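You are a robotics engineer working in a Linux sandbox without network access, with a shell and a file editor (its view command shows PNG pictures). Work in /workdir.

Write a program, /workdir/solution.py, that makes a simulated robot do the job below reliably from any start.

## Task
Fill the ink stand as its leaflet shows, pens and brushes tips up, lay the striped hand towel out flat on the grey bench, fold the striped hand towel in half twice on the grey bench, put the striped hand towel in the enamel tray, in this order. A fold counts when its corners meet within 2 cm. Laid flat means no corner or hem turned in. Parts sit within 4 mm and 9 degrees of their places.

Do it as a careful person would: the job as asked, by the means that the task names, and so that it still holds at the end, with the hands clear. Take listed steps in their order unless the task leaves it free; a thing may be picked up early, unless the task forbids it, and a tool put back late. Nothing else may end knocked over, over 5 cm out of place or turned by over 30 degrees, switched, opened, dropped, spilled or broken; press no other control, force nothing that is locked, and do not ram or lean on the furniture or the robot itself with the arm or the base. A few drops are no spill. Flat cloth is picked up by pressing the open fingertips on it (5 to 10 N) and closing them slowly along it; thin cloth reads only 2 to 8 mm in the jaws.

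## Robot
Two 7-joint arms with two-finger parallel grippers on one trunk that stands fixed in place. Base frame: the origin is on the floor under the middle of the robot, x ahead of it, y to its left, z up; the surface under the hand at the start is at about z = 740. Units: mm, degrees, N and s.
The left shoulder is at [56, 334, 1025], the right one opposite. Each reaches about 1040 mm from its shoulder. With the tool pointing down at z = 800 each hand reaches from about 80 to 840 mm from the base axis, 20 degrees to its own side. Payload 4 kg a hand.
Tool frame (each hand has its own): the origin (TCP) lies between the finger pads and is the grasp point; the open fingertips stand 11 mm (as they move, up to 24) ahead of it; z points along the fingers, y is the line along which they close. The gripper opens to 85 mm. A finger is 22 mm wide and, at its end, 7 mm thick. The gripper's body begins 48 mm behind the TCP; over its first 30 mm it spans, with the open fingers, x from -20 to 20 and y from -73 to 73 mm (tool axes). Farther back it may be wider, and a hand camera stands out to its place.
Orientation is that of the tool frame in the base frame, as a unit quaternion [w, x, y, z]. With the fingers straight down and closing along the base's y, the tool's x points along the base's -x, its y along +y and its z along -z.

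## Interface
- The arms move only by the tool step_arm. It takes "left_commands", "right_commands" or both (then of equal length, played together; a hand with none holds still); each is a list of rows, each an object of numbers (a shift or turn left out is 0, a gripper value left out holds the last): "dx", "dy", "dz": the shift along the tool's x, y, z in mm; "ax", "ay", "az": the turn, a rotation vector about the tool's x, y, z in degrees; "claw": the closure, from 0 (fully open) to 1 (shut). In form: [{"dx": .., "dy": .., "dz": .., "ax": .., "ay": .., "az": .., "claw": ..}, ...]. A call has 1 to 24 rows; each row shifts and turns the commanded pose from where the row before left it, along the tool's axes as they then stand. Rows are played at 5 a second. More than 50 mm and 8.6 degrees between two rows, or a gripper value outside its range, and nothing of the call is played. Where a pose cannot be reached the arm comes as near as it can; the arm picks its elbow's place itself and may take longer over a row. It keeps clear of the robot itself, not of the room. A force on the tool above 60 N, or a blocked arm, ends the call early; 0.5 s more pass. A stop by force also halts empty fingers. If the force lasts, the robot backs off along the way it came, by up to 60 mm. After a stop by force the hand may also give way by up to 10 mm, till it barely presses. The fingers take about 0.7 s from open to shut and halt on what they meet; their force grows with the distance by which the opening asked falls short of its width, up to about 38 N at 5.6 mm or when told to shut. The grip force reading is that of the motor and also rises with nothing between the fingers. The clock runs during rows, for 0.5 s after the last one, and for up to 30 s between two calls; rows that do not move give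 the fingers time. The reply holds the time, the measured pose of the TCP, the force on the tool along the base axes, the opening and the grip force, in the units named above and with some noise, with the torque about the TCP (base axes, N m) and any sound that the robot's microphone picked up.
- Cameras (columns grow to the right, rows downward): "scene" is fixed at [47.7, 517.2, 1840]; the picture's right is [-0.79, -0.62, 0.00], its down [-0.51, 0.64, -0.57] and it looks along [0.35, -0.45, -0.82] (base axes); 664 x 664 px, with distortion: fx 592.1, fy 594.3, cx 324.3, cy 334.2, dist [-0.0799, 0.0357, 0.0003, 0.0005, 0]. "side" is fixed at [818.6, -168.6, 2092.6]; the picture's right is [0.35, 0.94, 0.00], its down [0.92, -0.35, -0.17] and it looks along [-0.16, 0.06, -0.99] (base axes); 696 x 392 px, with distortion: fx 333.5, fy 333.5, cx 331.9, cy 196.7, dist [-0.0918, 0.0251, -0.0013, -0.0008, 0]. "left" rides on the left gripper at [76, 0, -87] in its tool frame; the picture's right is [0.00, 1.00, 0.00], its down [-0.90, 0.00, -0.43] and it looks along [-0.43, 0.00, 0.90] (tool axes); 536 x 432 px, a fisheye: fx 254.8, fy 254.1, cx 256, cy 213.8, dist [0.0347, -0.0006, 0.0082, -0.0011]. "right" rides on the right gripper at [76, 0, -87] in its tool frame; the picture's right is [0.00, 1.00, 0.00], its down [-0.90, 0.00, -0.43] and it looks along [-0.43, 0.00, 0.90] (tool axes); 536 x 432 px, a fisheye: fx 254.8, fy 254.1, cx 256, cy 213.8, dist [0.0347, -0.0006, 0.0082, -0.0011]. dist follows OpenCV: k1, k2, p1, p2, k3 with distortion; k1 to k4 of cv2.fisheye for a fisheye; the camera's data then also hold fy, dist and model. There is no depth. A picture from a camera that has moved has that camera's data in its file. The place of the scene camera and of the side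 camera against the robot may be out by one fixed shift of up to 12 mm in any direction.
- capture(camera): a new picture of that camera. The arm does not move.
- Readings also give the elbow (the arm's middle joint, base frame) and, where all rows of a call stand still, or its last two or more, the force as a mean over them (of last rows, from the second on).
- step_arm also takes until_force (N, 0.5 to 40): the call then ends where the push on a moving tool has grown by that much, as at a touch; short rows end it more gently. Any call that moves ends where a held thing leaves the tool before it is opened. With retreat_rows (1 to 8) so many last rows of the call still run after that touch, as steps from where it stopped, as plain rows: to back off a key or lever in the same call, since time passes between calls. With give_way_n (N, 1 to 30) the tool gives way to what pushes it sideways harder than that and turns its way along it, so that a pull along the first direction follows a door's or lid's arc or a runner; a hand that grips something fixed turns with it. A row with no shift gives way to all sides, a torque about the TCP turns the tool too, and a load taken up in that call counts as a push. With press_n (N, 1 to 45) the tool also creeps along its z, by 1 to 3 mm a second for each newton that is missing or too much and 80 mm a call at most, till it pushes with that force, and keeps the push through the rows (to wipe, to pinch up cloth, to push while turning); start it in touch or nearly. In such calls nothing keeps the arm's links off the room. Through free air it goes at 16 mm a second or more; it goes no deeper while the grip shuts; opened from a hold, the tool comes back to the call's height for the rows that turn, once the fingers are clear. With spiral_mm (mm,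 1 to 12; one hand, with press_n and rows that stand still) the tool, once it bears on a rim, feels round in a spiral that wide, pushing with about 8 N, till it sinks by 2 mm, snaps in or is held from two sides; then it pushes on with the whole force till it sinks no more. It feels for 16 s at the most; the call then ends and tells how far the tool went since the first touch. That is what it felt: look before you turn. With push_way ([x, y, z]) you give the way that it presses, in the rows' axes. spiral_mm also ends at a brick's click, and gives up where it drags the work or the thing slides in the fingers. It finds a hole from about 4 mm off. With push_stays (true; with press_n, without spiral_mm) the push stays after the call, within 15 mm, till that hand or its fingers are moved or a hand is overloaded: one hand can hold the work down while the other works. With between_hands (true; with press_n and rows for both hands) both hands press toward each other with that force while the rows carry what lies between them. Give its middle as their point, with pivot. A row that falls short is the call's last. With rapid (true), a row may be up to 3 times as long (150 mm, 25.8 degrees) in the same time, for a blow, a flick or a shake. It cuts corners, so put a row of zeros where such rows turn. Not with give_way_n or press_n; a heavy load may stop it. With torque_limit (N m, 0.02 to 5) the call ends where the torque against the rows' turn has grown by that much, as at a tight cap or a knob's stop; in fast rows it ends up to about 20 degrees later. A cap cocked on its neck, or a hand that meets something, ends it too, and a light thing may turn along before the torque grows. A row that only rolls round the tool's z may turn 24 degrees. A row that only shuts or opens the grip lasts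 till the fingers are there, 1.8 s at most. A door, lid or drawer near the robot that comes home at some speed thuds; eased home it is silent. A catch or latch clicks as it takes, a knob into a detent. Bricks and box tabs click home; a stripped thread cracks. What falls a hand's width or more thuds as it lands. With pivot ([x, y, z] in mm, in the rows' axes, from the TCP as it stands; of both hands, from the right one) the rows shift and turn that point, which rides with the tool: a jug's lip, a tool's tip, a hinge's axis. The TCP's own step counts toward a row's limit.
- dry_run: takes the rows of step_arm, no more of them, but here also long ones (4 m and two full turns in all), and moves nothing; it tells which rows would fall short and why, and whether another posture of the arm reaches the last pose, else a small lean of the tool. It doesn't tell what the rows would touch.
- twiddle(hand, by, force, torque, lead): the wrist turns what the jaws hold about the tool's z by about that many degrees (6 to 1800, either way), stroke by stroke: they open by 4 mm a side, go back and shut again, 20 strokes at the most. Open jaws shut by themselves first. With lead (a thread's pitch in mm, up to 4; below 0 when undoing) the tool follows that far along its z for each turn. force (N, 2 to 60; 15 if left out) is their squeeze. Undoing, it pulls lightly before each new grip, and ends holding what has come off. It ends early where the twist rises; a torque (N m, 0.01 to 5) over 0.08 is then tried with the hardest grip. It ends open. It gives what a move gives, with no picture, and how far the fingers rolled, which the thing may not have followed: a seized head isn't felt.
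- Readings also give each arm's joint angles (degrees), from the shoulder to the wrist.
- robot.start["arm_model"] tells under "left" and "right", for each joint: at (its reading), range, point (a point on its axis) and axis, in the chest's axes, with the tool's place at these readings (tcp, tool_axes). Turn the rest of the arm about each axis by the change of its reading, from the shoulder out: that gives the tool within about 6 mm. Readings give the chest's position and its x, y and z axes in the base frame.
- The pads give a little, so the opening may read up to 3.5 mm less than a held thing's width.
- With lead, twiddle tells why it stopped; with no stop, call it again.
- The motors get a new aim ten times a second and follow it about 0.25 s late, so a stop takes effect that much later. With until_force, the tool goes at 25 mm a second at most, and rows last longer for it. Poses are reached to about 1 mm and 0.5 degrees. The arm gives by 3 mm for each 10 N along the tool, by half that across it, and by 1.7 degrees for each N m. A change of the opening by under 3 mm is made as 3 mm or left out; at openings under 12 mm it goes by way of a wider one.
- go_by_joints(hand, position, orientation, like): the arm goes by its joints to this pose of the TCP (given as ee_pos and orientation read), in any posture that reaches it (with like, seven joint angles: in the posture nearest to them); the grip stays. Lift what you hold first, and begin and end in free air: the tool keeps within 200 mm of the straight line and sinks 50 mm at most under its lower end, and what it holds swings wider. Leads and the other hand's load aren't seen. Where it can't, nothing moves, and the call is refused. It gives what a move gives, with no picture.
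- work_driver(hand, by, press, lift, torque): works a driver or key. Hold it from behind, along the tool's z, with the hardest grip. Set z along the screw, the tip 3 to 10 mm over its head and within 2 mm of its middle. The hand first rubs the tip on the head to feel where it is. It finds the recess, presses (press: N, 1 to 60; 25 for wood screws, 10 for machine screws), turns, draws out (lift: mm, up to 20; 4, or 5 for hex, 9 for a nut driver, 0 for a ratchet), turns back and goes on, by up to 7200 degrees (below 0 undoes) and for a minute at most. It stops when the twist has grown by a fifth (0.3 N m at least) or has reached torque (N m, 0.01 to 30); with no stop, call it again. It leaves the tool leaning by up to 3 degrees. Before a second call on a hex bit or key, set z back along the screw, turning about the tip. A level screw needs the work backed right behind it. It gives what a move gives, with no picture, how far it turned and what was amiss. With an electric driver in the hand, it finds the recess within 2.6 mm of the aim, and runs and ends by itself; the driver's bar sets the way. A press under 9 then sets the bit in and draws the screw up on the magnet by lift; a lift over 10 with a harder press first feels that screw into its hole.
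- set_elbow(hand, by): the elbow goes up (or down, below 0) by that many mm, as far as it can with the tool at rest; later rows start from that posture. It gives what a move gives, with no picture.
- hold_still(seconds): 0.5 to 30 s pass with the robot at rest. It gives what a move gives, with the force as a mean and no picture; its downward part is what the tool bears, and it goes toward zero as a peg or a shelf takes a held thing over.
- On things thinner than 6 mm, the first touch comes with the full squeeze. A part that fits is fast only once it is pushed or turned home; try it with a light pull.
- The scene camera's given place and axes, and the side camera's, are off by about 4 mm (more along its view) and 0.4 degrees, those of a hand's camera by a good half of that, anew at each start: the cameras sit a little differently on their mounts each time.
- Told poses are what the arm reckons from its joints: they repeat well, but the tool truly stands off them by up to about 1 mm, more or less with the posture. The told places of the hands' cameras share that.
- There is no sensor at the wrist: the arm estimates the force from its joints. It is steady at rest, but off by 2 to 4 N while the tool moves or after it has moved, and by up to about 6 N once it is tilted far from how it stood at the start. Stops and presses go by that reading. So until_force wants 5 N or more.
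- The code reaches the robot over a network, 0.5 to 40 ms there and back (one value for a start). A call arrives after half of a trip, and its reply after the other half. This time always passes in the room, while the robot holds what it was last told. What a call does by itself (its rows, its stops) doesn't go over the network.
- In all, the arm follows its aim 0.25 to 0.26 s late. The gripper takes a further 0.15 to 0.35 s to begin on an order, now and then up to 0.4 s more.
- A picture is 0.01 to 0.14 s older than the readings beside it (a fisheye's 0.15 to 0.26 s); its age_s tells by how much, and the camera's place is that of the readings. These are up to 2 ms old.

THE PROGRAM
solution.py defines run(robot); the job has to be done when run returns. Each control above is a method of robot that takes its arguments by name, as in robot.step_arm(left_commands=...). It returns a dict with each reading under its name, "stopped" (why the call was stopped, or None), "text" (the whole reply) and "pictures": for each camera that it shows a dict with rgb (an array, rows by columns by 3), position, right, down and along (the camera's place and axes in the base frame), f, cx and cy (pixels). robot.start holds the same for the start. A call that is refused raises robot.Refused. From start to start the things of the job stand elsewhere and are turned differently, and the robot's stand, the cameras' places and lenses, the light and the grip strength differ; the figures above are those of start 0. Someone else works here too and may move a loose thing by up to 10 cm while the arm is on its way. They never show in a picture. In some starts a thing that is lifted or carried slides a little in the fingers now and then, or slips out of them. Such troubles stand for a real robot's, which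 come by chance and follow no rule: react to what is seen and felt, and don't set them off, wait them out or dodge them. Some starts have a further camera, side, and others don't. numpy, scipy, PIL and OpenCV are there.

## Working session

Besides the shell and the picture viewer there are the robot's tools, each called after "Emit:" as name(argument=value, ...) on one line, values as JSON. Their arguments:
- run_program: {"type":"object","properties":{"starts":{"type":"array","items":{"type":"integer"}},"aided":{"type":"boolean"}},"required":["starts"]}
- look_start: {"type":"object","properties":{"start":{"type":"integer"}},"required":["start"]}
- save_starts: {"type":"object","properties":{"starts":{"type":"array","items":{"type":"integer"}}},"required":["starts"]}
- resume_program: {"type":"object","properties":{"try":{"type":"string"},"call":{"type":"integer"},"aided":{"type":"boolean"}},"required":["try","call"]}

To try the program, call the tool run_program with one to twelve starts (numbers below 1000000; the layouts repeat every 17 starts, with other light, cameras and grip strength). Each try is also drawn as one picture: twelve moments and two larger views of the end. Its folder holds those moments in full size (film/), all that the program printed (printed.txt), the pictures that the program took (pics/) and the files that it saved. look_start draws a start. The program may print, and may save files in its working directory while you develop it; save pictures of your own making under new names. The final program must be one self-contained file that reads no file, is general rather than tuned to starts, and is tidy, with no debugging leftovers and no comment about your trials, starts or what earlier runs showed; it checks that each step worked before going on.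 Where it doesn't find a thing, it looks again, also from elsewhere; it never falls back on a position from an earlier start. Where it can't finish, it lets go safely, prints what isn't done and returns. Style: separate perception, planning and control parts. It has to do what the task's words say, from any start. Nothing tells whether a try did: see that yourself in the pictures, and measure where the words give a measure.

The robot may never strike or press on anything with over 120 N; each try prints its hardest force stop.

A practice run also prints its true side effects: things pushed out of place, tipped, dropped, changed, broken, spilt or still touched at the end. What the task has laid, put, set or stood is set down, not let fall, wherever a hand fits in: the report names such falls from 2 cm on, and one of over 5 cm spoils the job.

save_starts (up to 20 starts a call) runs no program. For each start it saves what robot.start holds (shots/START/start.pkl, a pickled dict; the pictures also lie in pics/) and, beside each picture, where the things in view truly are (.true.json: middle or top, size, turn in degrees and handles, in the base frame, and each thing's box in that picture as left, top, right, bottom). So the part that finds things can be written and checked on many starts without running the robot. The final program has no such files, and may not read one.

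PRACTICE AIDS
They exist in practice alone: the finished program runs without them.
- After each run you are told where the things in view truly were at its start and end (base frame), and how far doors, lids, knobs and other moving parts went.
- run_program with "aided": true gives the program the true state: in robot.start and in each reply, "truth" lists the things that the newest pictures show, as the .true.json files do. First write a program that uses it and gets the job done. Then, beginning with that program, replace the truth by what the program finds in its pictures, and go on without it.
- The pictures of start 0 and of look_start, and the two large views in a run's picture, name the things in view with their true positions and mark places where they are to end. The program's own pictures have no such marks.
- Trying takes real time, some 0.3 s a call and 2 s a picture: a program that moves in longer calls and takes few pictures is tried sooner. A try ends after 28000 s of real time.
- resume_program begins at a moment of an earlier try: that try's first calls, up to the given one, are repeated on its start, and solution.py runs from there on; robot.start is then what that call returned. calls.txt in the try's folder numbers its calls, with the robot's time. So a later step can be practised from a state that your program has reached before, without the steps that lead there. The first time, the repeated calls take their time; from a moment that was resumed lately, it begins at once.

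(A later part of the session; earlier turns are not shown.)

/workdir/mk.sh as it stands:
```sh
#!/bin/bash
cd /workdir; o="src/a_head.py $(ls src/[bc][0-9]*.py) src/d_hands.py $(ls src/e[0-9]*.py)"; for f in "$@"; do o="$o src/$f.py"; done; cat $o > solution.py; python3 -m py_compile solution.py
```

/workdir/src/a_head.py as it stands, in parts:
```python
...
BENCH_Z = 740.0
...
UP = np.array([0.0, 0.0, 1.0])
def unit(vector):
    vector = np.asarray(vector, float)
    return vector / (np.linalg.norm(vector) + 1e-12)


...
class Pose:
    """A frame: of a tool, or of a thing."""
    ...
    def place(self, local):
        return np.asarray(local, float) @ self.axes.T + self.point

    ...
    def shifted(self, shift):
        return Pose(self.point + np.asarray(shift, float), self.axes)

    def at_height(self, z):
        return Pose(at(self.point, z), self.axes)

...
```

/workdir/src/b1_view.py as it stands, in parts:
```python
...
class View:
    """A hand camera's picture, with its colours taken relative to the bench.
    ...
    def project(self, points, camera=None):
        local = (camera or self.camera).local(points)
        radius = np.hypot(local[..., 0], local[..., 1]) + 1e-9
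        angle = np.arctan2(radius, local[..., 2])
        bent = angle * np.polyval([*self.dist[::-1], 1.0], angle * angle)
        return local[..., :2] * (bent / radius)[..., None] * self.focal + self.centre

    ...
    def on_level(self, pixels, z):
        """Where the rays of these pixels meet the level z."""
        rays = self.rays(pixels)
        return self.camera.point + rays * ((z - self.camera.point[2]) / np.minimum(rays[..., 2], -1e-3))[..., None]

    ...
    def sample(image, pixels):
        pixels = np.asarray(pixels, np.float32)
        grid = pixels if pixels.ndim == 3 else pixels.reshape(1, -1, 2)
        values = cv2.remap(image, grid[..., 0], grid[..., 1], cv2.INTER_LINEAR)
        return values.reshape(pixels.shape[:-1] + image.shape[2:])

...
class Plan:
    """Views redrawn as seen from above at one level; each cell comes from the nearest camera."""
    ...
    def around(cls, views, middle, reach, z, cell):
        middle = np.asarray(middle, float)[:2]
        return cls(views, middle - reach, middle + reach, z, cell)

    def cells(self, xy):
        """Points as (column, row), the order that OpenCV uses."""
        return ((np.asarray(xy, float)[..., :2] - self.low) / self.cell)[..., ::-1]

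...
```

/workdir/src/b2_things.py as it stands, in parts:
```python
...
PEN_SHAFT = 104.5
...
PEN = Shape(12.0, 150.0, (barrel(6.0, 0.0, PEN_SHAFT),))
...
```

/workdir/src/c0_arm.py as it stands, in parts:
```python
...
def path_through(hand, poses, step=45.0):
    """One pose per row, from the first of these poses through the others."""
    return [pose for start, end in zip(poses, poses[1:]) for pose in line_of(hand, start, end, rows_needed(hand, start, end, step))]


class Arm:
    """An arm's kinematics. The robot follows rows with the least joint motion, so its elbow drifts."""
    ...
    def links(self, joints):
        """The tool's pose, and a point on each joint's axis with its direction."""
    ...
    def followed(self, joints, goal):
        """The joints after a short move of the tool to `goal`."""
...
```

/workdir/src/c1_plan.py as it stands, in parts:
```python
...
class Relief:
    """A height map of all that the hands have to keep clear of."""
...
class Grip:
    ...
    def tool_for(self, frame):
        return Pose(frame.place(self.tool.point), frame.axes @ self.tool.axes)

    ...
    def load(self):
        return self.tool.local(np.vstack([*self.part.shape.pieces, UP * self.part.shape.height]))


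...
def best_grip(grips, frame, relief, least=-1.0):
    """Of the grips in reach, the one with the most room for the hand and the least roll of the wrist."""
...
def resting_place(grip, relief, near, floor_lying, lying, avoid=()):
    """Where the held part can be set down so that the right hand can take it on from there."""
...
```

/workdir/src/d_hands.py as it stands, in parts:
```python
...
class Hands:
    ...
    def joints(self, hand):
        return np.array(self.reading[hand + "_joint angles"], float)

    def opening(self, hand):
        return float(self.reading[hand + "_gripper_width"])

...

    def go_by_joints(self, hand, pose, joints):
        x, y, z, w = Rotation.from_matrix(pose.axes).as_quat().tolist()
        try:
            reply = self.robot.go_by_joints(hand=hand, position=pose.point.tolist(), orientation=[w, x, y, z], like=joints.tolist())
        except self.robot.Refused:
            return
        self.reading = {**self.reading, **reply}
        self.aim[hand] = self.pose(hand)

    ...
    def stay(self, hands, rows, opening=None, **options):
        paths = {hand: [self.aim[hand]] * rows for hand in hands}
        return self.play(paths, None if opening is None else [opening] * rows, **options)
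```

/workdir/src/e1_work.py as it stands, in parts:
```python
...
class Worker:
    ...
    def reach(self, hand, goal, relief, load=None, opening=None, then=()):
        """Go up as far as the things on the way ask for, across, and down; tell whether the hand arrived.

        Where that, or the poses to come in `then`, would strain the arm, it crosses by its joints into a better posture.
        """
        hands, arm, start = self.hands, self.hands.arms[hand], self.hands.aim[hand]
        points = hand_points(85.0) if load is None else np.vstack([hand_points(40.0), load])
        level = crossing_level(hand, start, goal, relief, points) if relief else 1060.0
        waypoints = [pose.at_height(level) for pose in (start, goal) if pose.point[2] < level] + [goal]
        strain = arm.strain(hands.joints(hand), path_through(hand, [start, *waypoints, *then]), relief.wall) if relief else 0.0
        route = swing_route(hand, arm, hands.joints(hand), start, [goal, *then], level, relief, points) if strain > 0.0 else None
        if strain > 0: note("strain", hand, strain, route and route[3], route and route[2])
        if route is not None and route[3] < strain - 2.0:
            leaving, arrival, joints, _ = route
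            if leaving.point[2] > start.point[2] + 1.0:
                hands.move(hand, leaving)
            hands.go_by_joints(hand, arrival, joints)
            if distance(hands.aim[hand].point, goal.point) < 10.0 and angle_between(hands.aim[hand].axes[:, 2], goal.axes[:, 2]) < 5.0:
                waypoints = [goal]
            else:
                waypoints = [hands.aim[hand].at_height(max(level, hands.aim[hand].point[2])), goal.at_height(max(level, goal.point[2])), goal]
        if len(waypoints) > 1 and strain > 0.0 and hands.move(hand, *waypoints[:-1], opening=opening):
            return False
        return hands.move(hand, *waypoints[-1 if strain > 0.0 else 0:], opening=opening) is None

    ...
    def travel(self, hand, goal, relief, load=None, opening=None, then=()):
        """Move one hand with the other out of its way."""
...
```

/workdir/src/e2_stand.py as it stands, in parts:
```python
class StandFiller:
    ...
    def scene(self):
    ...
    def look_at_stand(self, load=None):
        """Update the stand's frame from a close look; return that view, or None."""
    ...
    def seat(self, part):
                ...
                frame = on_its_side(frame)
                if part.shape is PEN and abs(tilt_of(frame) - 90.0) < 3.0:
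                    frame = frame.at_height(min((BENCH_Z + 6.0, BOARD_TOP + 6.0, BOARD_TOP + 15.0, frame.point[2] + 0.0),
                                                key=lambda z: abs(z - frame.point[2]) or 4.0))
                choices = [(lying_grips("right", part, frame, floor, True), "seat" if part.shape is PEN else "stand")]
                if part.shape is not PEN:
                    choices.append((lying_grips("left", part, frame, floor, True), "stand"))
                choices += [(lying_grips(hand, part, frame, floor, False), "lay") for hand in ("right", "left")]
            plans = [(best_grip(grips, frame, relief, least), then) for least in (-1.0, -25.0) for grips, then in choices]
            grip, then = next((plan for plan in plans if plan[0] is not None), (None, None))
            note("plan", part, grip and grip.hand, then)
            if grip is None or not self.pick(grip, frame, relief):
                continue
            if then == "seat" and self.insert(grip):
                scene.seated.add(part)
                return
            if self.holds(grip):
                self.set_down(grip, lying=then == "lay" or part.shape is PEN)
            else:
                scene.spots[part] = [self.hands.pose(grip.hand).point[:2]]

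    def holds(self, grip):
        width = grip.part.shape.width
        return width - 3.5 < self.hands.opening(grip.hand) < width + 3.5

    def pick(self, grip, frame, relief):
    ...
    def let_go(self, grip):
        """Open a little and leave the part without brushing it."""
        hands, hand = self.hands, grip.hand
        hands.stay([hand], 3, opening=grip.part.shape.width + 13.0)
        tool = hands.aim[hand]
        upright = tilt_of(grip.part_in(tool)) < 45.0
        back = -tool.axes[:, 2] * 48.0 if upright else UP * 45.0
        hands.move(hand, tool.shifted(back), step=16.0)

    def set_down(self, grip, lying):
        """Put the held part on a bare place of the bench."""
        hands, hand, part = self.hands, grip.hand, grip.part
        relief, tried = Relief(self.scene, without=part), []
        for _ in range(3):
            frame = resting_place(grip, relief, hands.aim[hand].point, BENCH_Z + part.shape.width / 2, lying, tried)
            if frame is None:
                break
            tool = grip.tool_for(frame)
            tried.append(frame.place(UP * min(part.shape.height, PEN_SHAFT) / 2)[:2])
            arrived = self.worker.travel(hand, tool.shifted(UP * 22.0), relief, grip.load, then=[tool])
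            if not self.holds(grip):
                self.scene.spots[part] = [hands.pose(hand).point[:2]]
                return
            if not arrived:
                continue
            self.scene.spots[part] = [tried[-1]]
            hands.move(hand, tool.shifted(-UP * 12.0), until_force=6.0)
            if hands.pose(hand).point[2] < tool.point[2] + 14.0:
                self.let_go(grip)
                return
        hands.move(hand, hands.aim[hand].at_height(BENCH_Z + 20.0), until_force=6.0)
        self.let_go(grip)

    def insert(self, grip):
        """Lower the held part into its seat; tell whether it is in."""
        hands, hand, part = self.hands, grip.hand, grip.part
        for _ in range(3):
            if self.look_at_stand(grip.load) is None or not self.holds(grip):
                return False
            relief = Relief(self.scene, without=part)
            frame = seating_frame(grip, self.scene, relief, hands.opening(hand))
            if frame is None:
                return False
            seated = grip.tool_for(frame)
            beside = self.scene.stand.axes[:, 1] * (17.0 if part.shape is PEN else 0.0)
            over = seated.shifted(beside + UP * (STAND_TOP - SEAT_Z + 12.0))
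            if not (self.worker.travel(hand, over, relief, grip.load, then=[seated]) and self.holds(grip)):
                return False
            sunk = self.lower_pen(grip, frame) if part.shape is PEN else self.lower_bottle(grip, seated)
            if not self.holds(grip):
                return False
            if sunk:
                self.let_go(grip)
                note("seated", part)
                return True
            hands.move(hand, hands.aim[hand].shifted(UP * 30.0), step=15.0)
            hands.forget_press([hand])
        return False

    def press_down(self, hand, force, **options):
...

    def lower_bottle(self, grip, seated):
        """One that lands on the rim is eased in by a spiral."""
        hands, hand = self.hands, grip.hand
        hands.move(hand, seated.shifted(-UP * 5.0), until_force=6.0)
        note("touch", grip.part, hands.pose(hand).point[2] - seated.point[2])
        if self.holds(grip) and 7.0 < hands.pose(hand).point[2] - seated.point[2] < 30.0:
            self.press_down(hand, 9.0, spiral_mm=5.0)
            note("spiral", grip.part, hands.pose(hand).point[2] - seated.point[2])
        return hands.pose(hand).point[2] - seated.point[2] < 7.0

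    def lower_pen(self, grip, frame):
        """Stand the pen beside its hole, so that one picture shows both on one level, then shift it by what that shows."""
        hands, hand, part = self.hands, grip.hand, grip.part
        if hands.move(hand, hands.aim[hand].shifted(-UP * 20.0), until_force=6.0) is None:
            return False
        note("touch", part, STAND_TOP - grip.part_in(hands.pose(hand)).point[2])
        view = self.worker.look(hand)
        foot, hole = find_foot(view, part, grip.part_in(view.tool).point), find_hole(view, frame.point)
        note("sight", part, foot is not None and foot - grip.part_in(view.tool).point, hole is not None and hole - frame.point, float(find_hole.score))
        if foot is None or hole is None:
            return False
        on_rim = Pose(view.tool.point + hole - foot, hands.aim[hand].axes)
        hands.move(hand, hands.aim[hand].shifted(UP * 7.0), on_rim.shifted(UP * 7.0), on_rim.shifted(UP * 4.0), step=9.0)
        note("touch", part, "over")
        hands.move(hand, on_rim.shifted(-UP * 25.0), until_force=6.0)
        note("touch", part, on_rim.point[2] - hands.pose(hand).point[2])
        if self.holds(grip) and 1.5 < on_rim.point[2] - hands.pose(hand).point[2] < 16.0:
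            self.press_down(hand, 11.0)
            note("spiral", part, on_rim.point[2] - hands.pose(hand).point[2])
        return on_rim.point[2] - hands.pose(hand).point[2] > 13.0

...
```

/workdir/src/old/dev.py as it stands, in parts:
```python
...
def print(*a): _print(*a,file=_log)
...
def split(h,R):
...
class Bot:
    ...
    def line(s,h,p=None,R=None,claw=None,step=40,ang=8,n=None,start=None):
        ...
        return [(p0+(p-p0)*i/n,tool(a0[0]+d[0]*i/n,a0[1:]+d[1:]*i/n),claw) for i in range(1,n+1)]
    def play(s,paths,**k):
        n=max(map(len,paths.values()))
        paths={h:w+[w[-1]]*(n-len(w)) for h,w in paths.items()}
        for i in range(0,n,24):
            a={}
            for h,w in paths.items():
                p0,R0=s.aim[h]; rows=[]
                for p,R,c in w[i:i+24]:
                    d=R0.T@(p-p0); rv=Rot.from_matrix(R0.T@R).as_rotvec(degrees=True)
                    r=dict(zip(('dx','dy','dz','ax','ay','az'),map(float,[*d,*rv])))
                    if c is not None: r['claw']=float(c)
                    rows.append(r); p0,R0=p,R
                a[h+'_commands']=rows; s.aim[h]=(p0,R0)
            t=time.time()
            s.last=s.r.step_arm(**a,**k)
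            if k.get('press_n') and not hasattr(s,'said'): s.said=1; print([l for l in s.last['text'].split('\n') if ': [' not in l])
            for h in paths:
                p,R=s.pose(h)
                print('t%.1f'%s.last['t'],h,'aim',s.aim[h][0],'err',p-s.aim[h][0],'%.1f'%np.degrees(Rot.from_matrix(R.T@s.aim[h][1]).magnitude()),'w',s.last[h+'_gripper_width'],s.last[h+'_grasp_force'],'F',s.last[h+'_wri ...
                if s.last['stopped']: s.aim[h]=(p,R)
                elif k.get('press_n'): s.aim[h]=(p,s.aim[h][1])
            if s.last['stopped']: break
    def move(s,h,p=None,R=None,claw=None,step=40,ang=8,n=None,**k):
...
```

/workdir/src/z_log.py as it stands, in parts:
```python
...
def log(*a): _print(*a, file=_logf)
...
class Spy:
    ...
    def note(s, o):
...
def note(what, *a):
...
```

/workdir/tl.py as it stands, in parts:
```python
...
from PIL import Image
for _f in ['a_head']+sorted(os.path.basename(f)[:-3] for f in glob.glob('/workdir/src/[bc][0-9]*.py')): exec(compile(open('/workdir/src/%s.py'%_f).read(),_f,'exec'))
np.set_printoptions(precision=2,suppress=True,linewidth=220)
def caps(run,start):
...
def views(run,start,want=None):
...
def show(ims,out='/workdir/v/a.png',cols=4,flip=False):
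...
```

```bash
cd /workdir && cat > k5.py <<'E'
from tl import *
import ast
def arr(t): return np.array([float(x) for x in t.split()])
for run,st in ((18,0),(18,11),(18,1)):
    A=Arm(pickle.load(open('shots/%d/start.pkl'%st,'rb')),'right'); L=open('runs/%03d_start%d/log.txt'%(run,st)).read().split('\n'); q=None; n=0
    for i,l in enumerate(L):
        m=re.search(r'go_by_joints right \[(.*?)\] \[(.*?)\]',l)
        if m: q=arr(m.group(2)); continue
        m=re.search(r'strain right \S+ \S+ \[(.*?)\]',l)
        if m and q is not None and 'w12' in L[i-1] and 'out of' not in L[i-1] and 'R 1 ' in L[i-1]:
            q1=arr(m.group(1)); up=arr(re.search(r'\[(.*?)\]',L[i+1]).group(1)); T=A.links(q)[0]; q0=q
            for p in path_through('right',[T,Pose(up,T.axes)],10): q0=A.followed(q0,p)
            U=np.linspace(0,1,30); P=np.array([A.links(q0+(q1-q0)*u)[0].point for u in U]); a,c=P[0],P[-1]
            print(st,'OK ' if 'go_by' in L[i+2] else 'REF',np.round(q0).astype(int),np.round(q1).astype(int),'dev %.0f same-u %.0f sink %.0f rise %.0f'%(max(np.linalg.norm(np.cross(x-a,unit(c-a))) for x in P),np.linalg.norm(P-(a+U[:,None]*(c-a)),axis=1).max(),min(a[2],c[2])-P[:,2].min(),P[:,2].max()-max(a[2],c[2])),np.round(a),np.round(c)); n+=1
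            if n>4: break
E
python3 k5.py
```

```text
0 REF [ 42  45  -7  93  95 -28 -61] [ 11  41 -28  80  20  64 -41] dev 172 same-u 183 sink 9 rise 23 [404. 276. 896.] [539. -91. 896.]
0 REF [ 16  36 -10 121  89 -39 -31] [ 11  43 -28  81  21  62 -42] dev 104 same-u 161 sink 17 rise 0 [400.  56. 881.] [539. -91. 880.]
0 REF [ 54  31  25 108 125 -42 -83] [ 11  43 -28  81  21  62 -41] dev 192 same-u 218 sink 3 rise 63 [397.  54. 879.] [539. -91. 880.]
0 REF [ 17  36  -9 121  89 -39 -31] [ 11  42 -28  81  21  62 -41] dev 103 same-u 162 sink 16 rise 0 [396.  54. 880.] [539. -92. 882.]
0 REF [ 55  30  25 109 126 -42 -83] [ 11  42 -28  81  21  62 -41] dev 193 same-u 220 sink 3 rise 65 [394.  53. 882.] [539. -92. 882.]
11 OK  [ 17  47 -47 107  60  -2 -13] [  5  35 -32  90  21  61 -56] dev 83 same-u 90 sink 37 rise 0 [350. 227. 911.] [ 498. -123.  911.]
11 OK  [ 38  45 -28 119  24 -24  13] [  6  38 -31  93  23  55 -58] dev 67 same-u 68 sink 26 rise 0 [263. 226. 846.] [ 498. -122.  868.]
11 REF [ 42  29  -3  96 114 -35 -84] [  4  30 -35  78  17  77 -52] dev 240 same-u 250 sink 5 rise 80 [ 391.  226. 1015.] [ 498. -123. 1016.]
11 REF [-36  26   0  94 129 -76 -62] [  4  28 -36  74  16  82 -52] dev 313 same-u 351 sink 3 rise 139 [ 545. -398. 1047.] [ 497. -122. 1047.]
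11 REF [-29  23   0  97 126 -70 -66] [  4  28 -35  73  16  83 -52] dev 277 same-u 329 sink 3 rise 132 [ 561. -333. 1053.] [ 497. -122. 1053.]
1 OK  [ 13  44 -46 113  52  -7  -5] [  0  33 -35  95  21  59 -52] dev 77 same-u 82 sink 37 rise 0 [354. 185. 909.] [ 485. -153.  911.]
1 OK  [ 34  44 -28 126  22 -28  17] [  3  37 -32  97  23  53 -56] dev 64 same-u 65 sink 28 rise 0 [268. 186. 847.] [ 487. -145.  868.]
1 OK  [  4  54 -61 107  77   7 -21] [ -9  40 -55  93  36  65 -67] dev 77 same-u 80 sink 31 rise 0 [397. 184. 910.] [ 487. -145.  911.]
1 OK  [ 29  45 -29 121  32 -24  10] [  3  37 -32  97  23  53 -56] dev 65 same-u 66 sink 26 rise 0 [311. 187. 844.] [ 487. -145.  868.]
```

```bash
cd /workdir && cat > ed.py <<'E'
def sub(f,a,b,n=1):
    f='/workdir/src/'+f+'.py'; s=open(f).read(); assert a in s,(f,a); open(f,'w').write(s.replace(a,b) if n==0 else s.replace(a,b,n))
def cut(f,a,b,new):
    f='/workdir/src/'+f+'.py'; s=open(f).read(); i=s.index(a); j=s.index(b,i) if b else len(s); open(f,'w').write(s[:i]+new+s[j:])
def add(f,new):
    open('/workdir/src/'+f+'.py','a').write(new)
E
python3 - <<'E'
from ed import *
cut('d_hands',"    def go_by_joints(","    def play(",'''    def swing(self, hand, goal, joints):
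        """Go by the joints into a posture, in as many parts as keep each near a straight line."""
        arm, first = self.arms[hand], self.joints(hand)
        bulge = np.linalg.norm(arm.links((first + joints) / 2)[0].point - (self.aim[hand].point + goal.point) / 2)
        parts = 1 + int(np.sqrt(bulge / 95.0))
        for part in range(1, parts + 1):
            like = first + (joints - first) * part / parts
            pose = goal if part == parts else arm.links(like)[0]
            x, y, z, w = Rotation.from_matrix(pose.axes).as_quat().tolist()
            try:
                reply = self.robot.go_by_joints(hand=hand, position=pose.point.tolist(), orientation=[w, x, y, z], like=like.tolist())
            except self.robot.Refused:
                continue
            self.reading = {**self.reading, **reply}
            self.aim[hand] = self.pose(hand)
            if reply["stopped"]:
                return

''')
sub('e1_work',"hands.go_by_joints(hand, arrival, joints)","hands.swing(hand, arrival, joints)")
f='e2_stand'
sub(f,'''            plans = [(best_grip(grips, frame, relief, least), then) for least in (-1.0, -25.0) for grips, then in choices]
            grip, then = next((plan for plan in plans if plan[0] is not None), (None, None))
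''','''            solid = Relief(scene, without=part, towel=False)
            plans = ((best_grip(grips, frame, heights, least), then)
                     for heights, least in ((relief, -1.0), (solid, -1.0), (solid, -30.0)) for grips, then in choices)
            grip, then = next((plan for plan in plans if plan[0] is not None), (None, None))
''')
sub(f,'''            if grip is None or not self.pick(grip, frame, relief):
                continue
''','''            if grip is None:
                return
            if not self.pick(grip, frame, relief):
                continue
''')
sub(f,'''            if self.holds(grip):
                self.set_down(grip, lying=then == "lay" or part.shape is PEN)
            else:
                scene.spots[part] = [self.hands.pose(grip.hand).point[:2]]

    def holds(self, grip):
        width = grip.part.shape.width
''','''            self.set_down(grip, lying=then == "lay" or part.shape is PEN)

    def holds(self, grip):
        """Whether the part is between the fingers as it was gripped."""
        width = grip.part.shape.width
''')
cut(f,"    def set_down(","    def insert(",'''    def set_down(self, grip, lying):
        """Put the held part on a bare place of the bench, by touch, as it may have slid in the fingers."""
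        hands, hand, part = self.hands, grip.hand, grip.part
        relief, tried = Relief(self.scene, without=part), []
        load = np.vstack([grip.load, grip.load - hands.aim[hand].axes.T @ UP * 15.0])
        for _ in range(4):
            self.scene.spots[part] = [hands.pose(hand).point[:2]]
            if hands.opening(hand) < 2.0:
                return
            frame = resting_place(grip, relief, hands.aim[hand].point, BENCH_Z + part.shape.width / 2, lying, tried)
            if frame is None:
                break
            tool = grip.tool_for(frame)
            tried.append(frame.place(UP * min(part.shape.height, PEN_SHAFT) / 2)[:2])
            if self.worker.travel(hand, tool.shifted(UP * 38.0), relief, load, then=[tool]) and hands.opening(hand) > 2.0:
                self.scene.spots[part] = [tried[-1]]
                break
        hands.move(hand, hands.aim[hand].at_height(BENCH_Z + 5.0), until_force=6.0)
        self.let_go(grip)

''')
sub(f,'''        hands.stay([hand], 3, opening=grip.part.shape.width + 13.0)
''','''        hands.stay([hand], 3, opening=grip.part.shape.width + 13.0)
''')
cut(f,"    def lower_bottle(","    def lower_pen(",'''    def lower_bottle(self, grip, seated):
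        """One that lands on the rim is eased in by a spiral. One that has slid in the fingers is home higher up."""
        hands, hand = self.hands, grip.hand
        hands.move(hand, seated.shifted(-UP * 5.0), until_force=6.0)
        landed = hands.pose(hand).point[2]
        note("touch", grip.part, landed - seated.point[2])
        if self.holds(grip) and landed > seated.point[2] + 7.0:
            self.press_down(hand, 9.0, spiral_mm=5.0)
            note("spiral", grip.part, hands.pose(hand).point[2] - seated.point[2])
        return hands.pose(hand).point[2] < max(seated.point[2] + 13.0, landed - 13.0)

''')
sub(f,'''            sunk = self.lower_pen(grip, frame) if part.shape is PEN else self.lower_bottle(grip, seated)
            if not self.holds(grip):
                return False
            if sunk:
''','''            sunk = self.lower_pen(grip, frame) if part.shape is PEN else self.lower_bottle(grip, seated)
            if sunk:
''')
sub(f,'''            if self.look_at_stand(grip.load) is None or not self.holds(grip):
''','''            if not self.holds(grip) or self.look_at_stand(grip.load) is None or not self.holds(grip):
''')
E
./mk.sh z_log y2; grep -n -A22 'def hem' src/old/dev.py | cut -c1-220; cat src/old/x5.py | cut -c1-220; ls src/old
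```

```text
71:    def hem(s,G,claw0=0.6,rows=6,press=7):
72-        # G: hand -> (point of inner pad face xy, inward unit xy, R)
73-        half=42.5*(1-claw0)
74-        for z in (830,772):
75-            P={h:s.line(h,[*(g-d*half),z],R,claw0) for h,(g,d,R) in G.items()}; n=max(map(len,P.values()))
76-            s.play({h:s.line(h,[*(g-d*half),z],R,claw0,n=n) for h,(g,d,R) in G.items()})
77-            if z>800: s.sync()
78-        s.play({h:[(*s.aim[h],None)]*3 for h in G},press_n=press)
79-        s.play({h:[(s.aim[h][0]+np.r_[d,0]*half*i/rows,s.aim[h][1],claw0+(1-claw0)*i/rows) for i in range(1,rows+1)] for h,(g,d,R) in G.items()},press_n=press)
80-        s.play({h:s.line(h,s.aim[h][0]+[0,0,12]) for h in G}); s.sync()
81-    def ridge(s,G,claw0=0.6,rows=6,press=7,z1=772):
82-        for z in (830,z1):
83-            P={h:s.line(h,[*g,z],R,claw0) for h,(g,R) in G.items()}; n=max(map(len,P.values()))
84-            s.play({h:s.line(h,[*g,z],R,claw0,n=n) for h,(g,R) in G.items()})
85-            if z>800: s.sync()
86-        s.play({h:[(*s.aim[h],None)]*3 for h in G},press_n=press)
87-        s.play({h:[(s.aim[h][0],s.aim[h][1],claw0+(1-claw0)*i/rows) for i in range(1,rows+1)] for h in G},press_n=press); s.towel()
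88-        if max(s.last[h+'_gripper_width'] for h in G)>4.5: s.play({h:[(*s.aim[h],1)]*4 for h in G},press_n=3); s.towel()
89-        s.play({h:s.line(h,s.aim[h][0]+[0,0,12]) for h in G}); s.sync()
90-    def tips(s,G,step=20,claw=None):
91-        # G: hand -> list of (fingertip point, R)
92-        P={h:[] for h in G}; cur={h:s.aim[h] for h in G}
93-        for k in range(len(next(iter(G.values())))):
def run(robot):
    b=Bot(robot); V=RUN%2
    def seq(*K): return {h:[k[h] for k in K] for h in K[0]}
    c=b.towel()
    m=c.mean(0)[:2]+[(58,45)[V],0]
    Rr=tool(0)
    b.ridge({'right':(m,Rr)},claw0=(0.3,0.05)[V],rows=(8,10)[V],press=(7,9)[V],z1=(768,764)[V]); b.towel(); b.cap('right')
    def one(y,z,l): return {'right':([m[0],y,z],tool(0,(0,-l)))}
    b.tips(seq(one(m[1],940,0),one(20,925,0))); b.towel(); b.cap('scene')
    b.tips(seq(one(0,890,10),one(-130,772,45),one(-160,756,50))); b.towel(); b.cap('right')
    b.move('right',n=2,claw=0.7); b.towel()
    b.tips(seq(one(-200,764,50),one(-210,830,30))); b.towel()
    b.move('right',[330,-70,880],tool(0,(-10,0)),claw=0); b.cap('right'); c=b.towel()
dev.py
x0.py
x1.py
x2.py
x3.py
x4.py
x5.py
x6.py
```

```bash
cd /workdir && python3 - <<'E'
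from tl import *
ims=[]
for st in (0,1,2,3,4,7,8,12):
    V=views(13,st,lambda r:'towel' in str(r.get('tag')))
    if not V: print(st,[r.get('tag') for r in caps(13,st)]); continue
    v=V[0]; t=v.rec['T']['striped hand towel']; P=Plan.around([v],t['centre'],170,741,1.0)
    im=View.sample(v.rgb,v.project(np.dstack([P.xy,np.full(P.xy.shape[:2],741)]))).copy()
    for k,c in enumerate(t['own_corners']):
        p=P.cells(v.on_level(v.project(np.array(c)),741)); cv2.circle(im,tuple(np.int32(p).tolist()),4,[(255,0,0),(0,200,0),(255,0,255),(255,200,0)][k],1)
    ims.append(im); print(st,len(V),v.camera.point,{k:t[k] for k in t if k not in('own_corners','box','name')} if st==0 else '')
show(ims,cols=4,flip=True)
E
```

```text
0 1 [ 462.6 -130.5 1039.2] {'centre': [462.0, -129.0, 759.0], 'corners': [[378.0, -187.0, 748.0], [540.0, -206.0, 741.0], [554.0, -129.0, 753.0], [446.0, -28.0, 753.0]], 'top_z': 813.0, 'lies_open': 0.27}
1 1 [ 446.1 -132.5 1039.2] 
2 1 [ 450.9 -107.3 1039.3] 
3 1 [ 434.5 -119.8 1039.2] 
4 1 [ 403.7 -104.2 1039.5] 
7 1 [ 393.6 -173.5 1040.1] 
8 1 [ 505.6  -51.7 1039.5] 
12 1 [ 459.6 -105.4 1039.2] 
```

View /workdir/v/a.png

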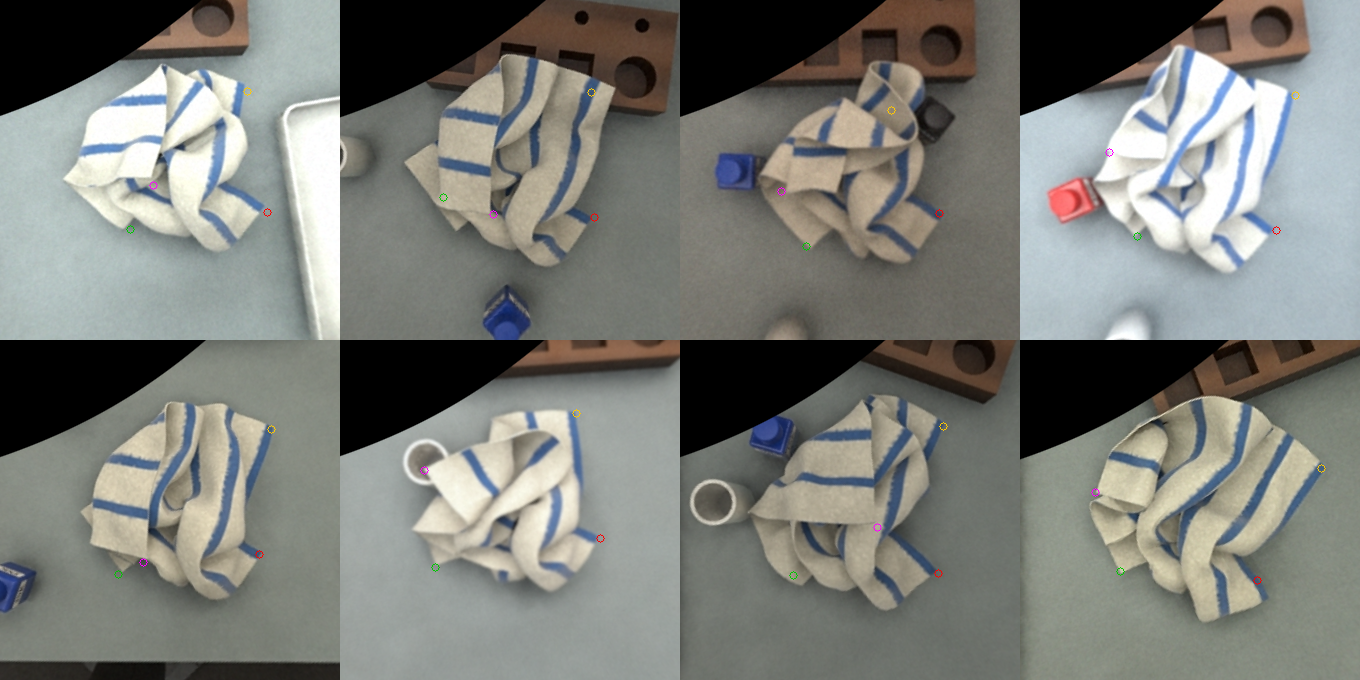

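```bash
cd /workdir && ls src src/old && wc -l src/*.py && cat mk.sh ed.py
```

```text
src:
a_head.py
b1_view.py
b2_things.py
b3_scene.py
c0_arm.py
c1_plan.py
cam.py
d_hands.py
e1_work.py
e2_stand.py
kin.py
old
y1.py
y2.py
y3.py
z_log.py

src/old:
dev.py
x0.py
x1.py
x2.py
x3.py
x4.py
x5.py
x6.py
  102 src/a_head.py
  202 src/b1_view.py
  408 src/b2_things.py
   88 src/b3_scene.py
  120 src/c0_arm.py
  258 src/c1_plan.py
   20 src/cam.py
  105 src/d_hands.py
  100 src/e1_work.py
  287 src/e2_stand.py
   15 src/kin.py
   29 src/y1.py
    9 src/y2.py
    6 src/y3.py
   60 src/z_log.py
 1809 total
#!/bin/bash
cd /workdir; o="src/a_head.py $(ls src/[bc][0-9]*.py) src/d_hands.py $(ls src/e[0-9]*.py)"; for f in "$@"; do o="$o src/$f.py"; done; cat $o > solution.py; python3 -m py_compile solution.py
def sub(f,a,b,n=1):
    f='/workdir/src/'+f+'.py'; s=open(f).read(); assert a in s,(f,a); open(f,'w').write(s.replace(a,b) if n==0 else s.replace(a,b,n))
def cut(f,a,b,new):
    f='/workdir/src/'+f+'.py'; s=open(f).read(); i=s.index(a); j=s.index(b,i) if b else len(s); open(f,'w').write(s[:i]+new+s[j:])
def add(f,new):
    open('/workdir/src/'+f+'.py','a').write(new)
```

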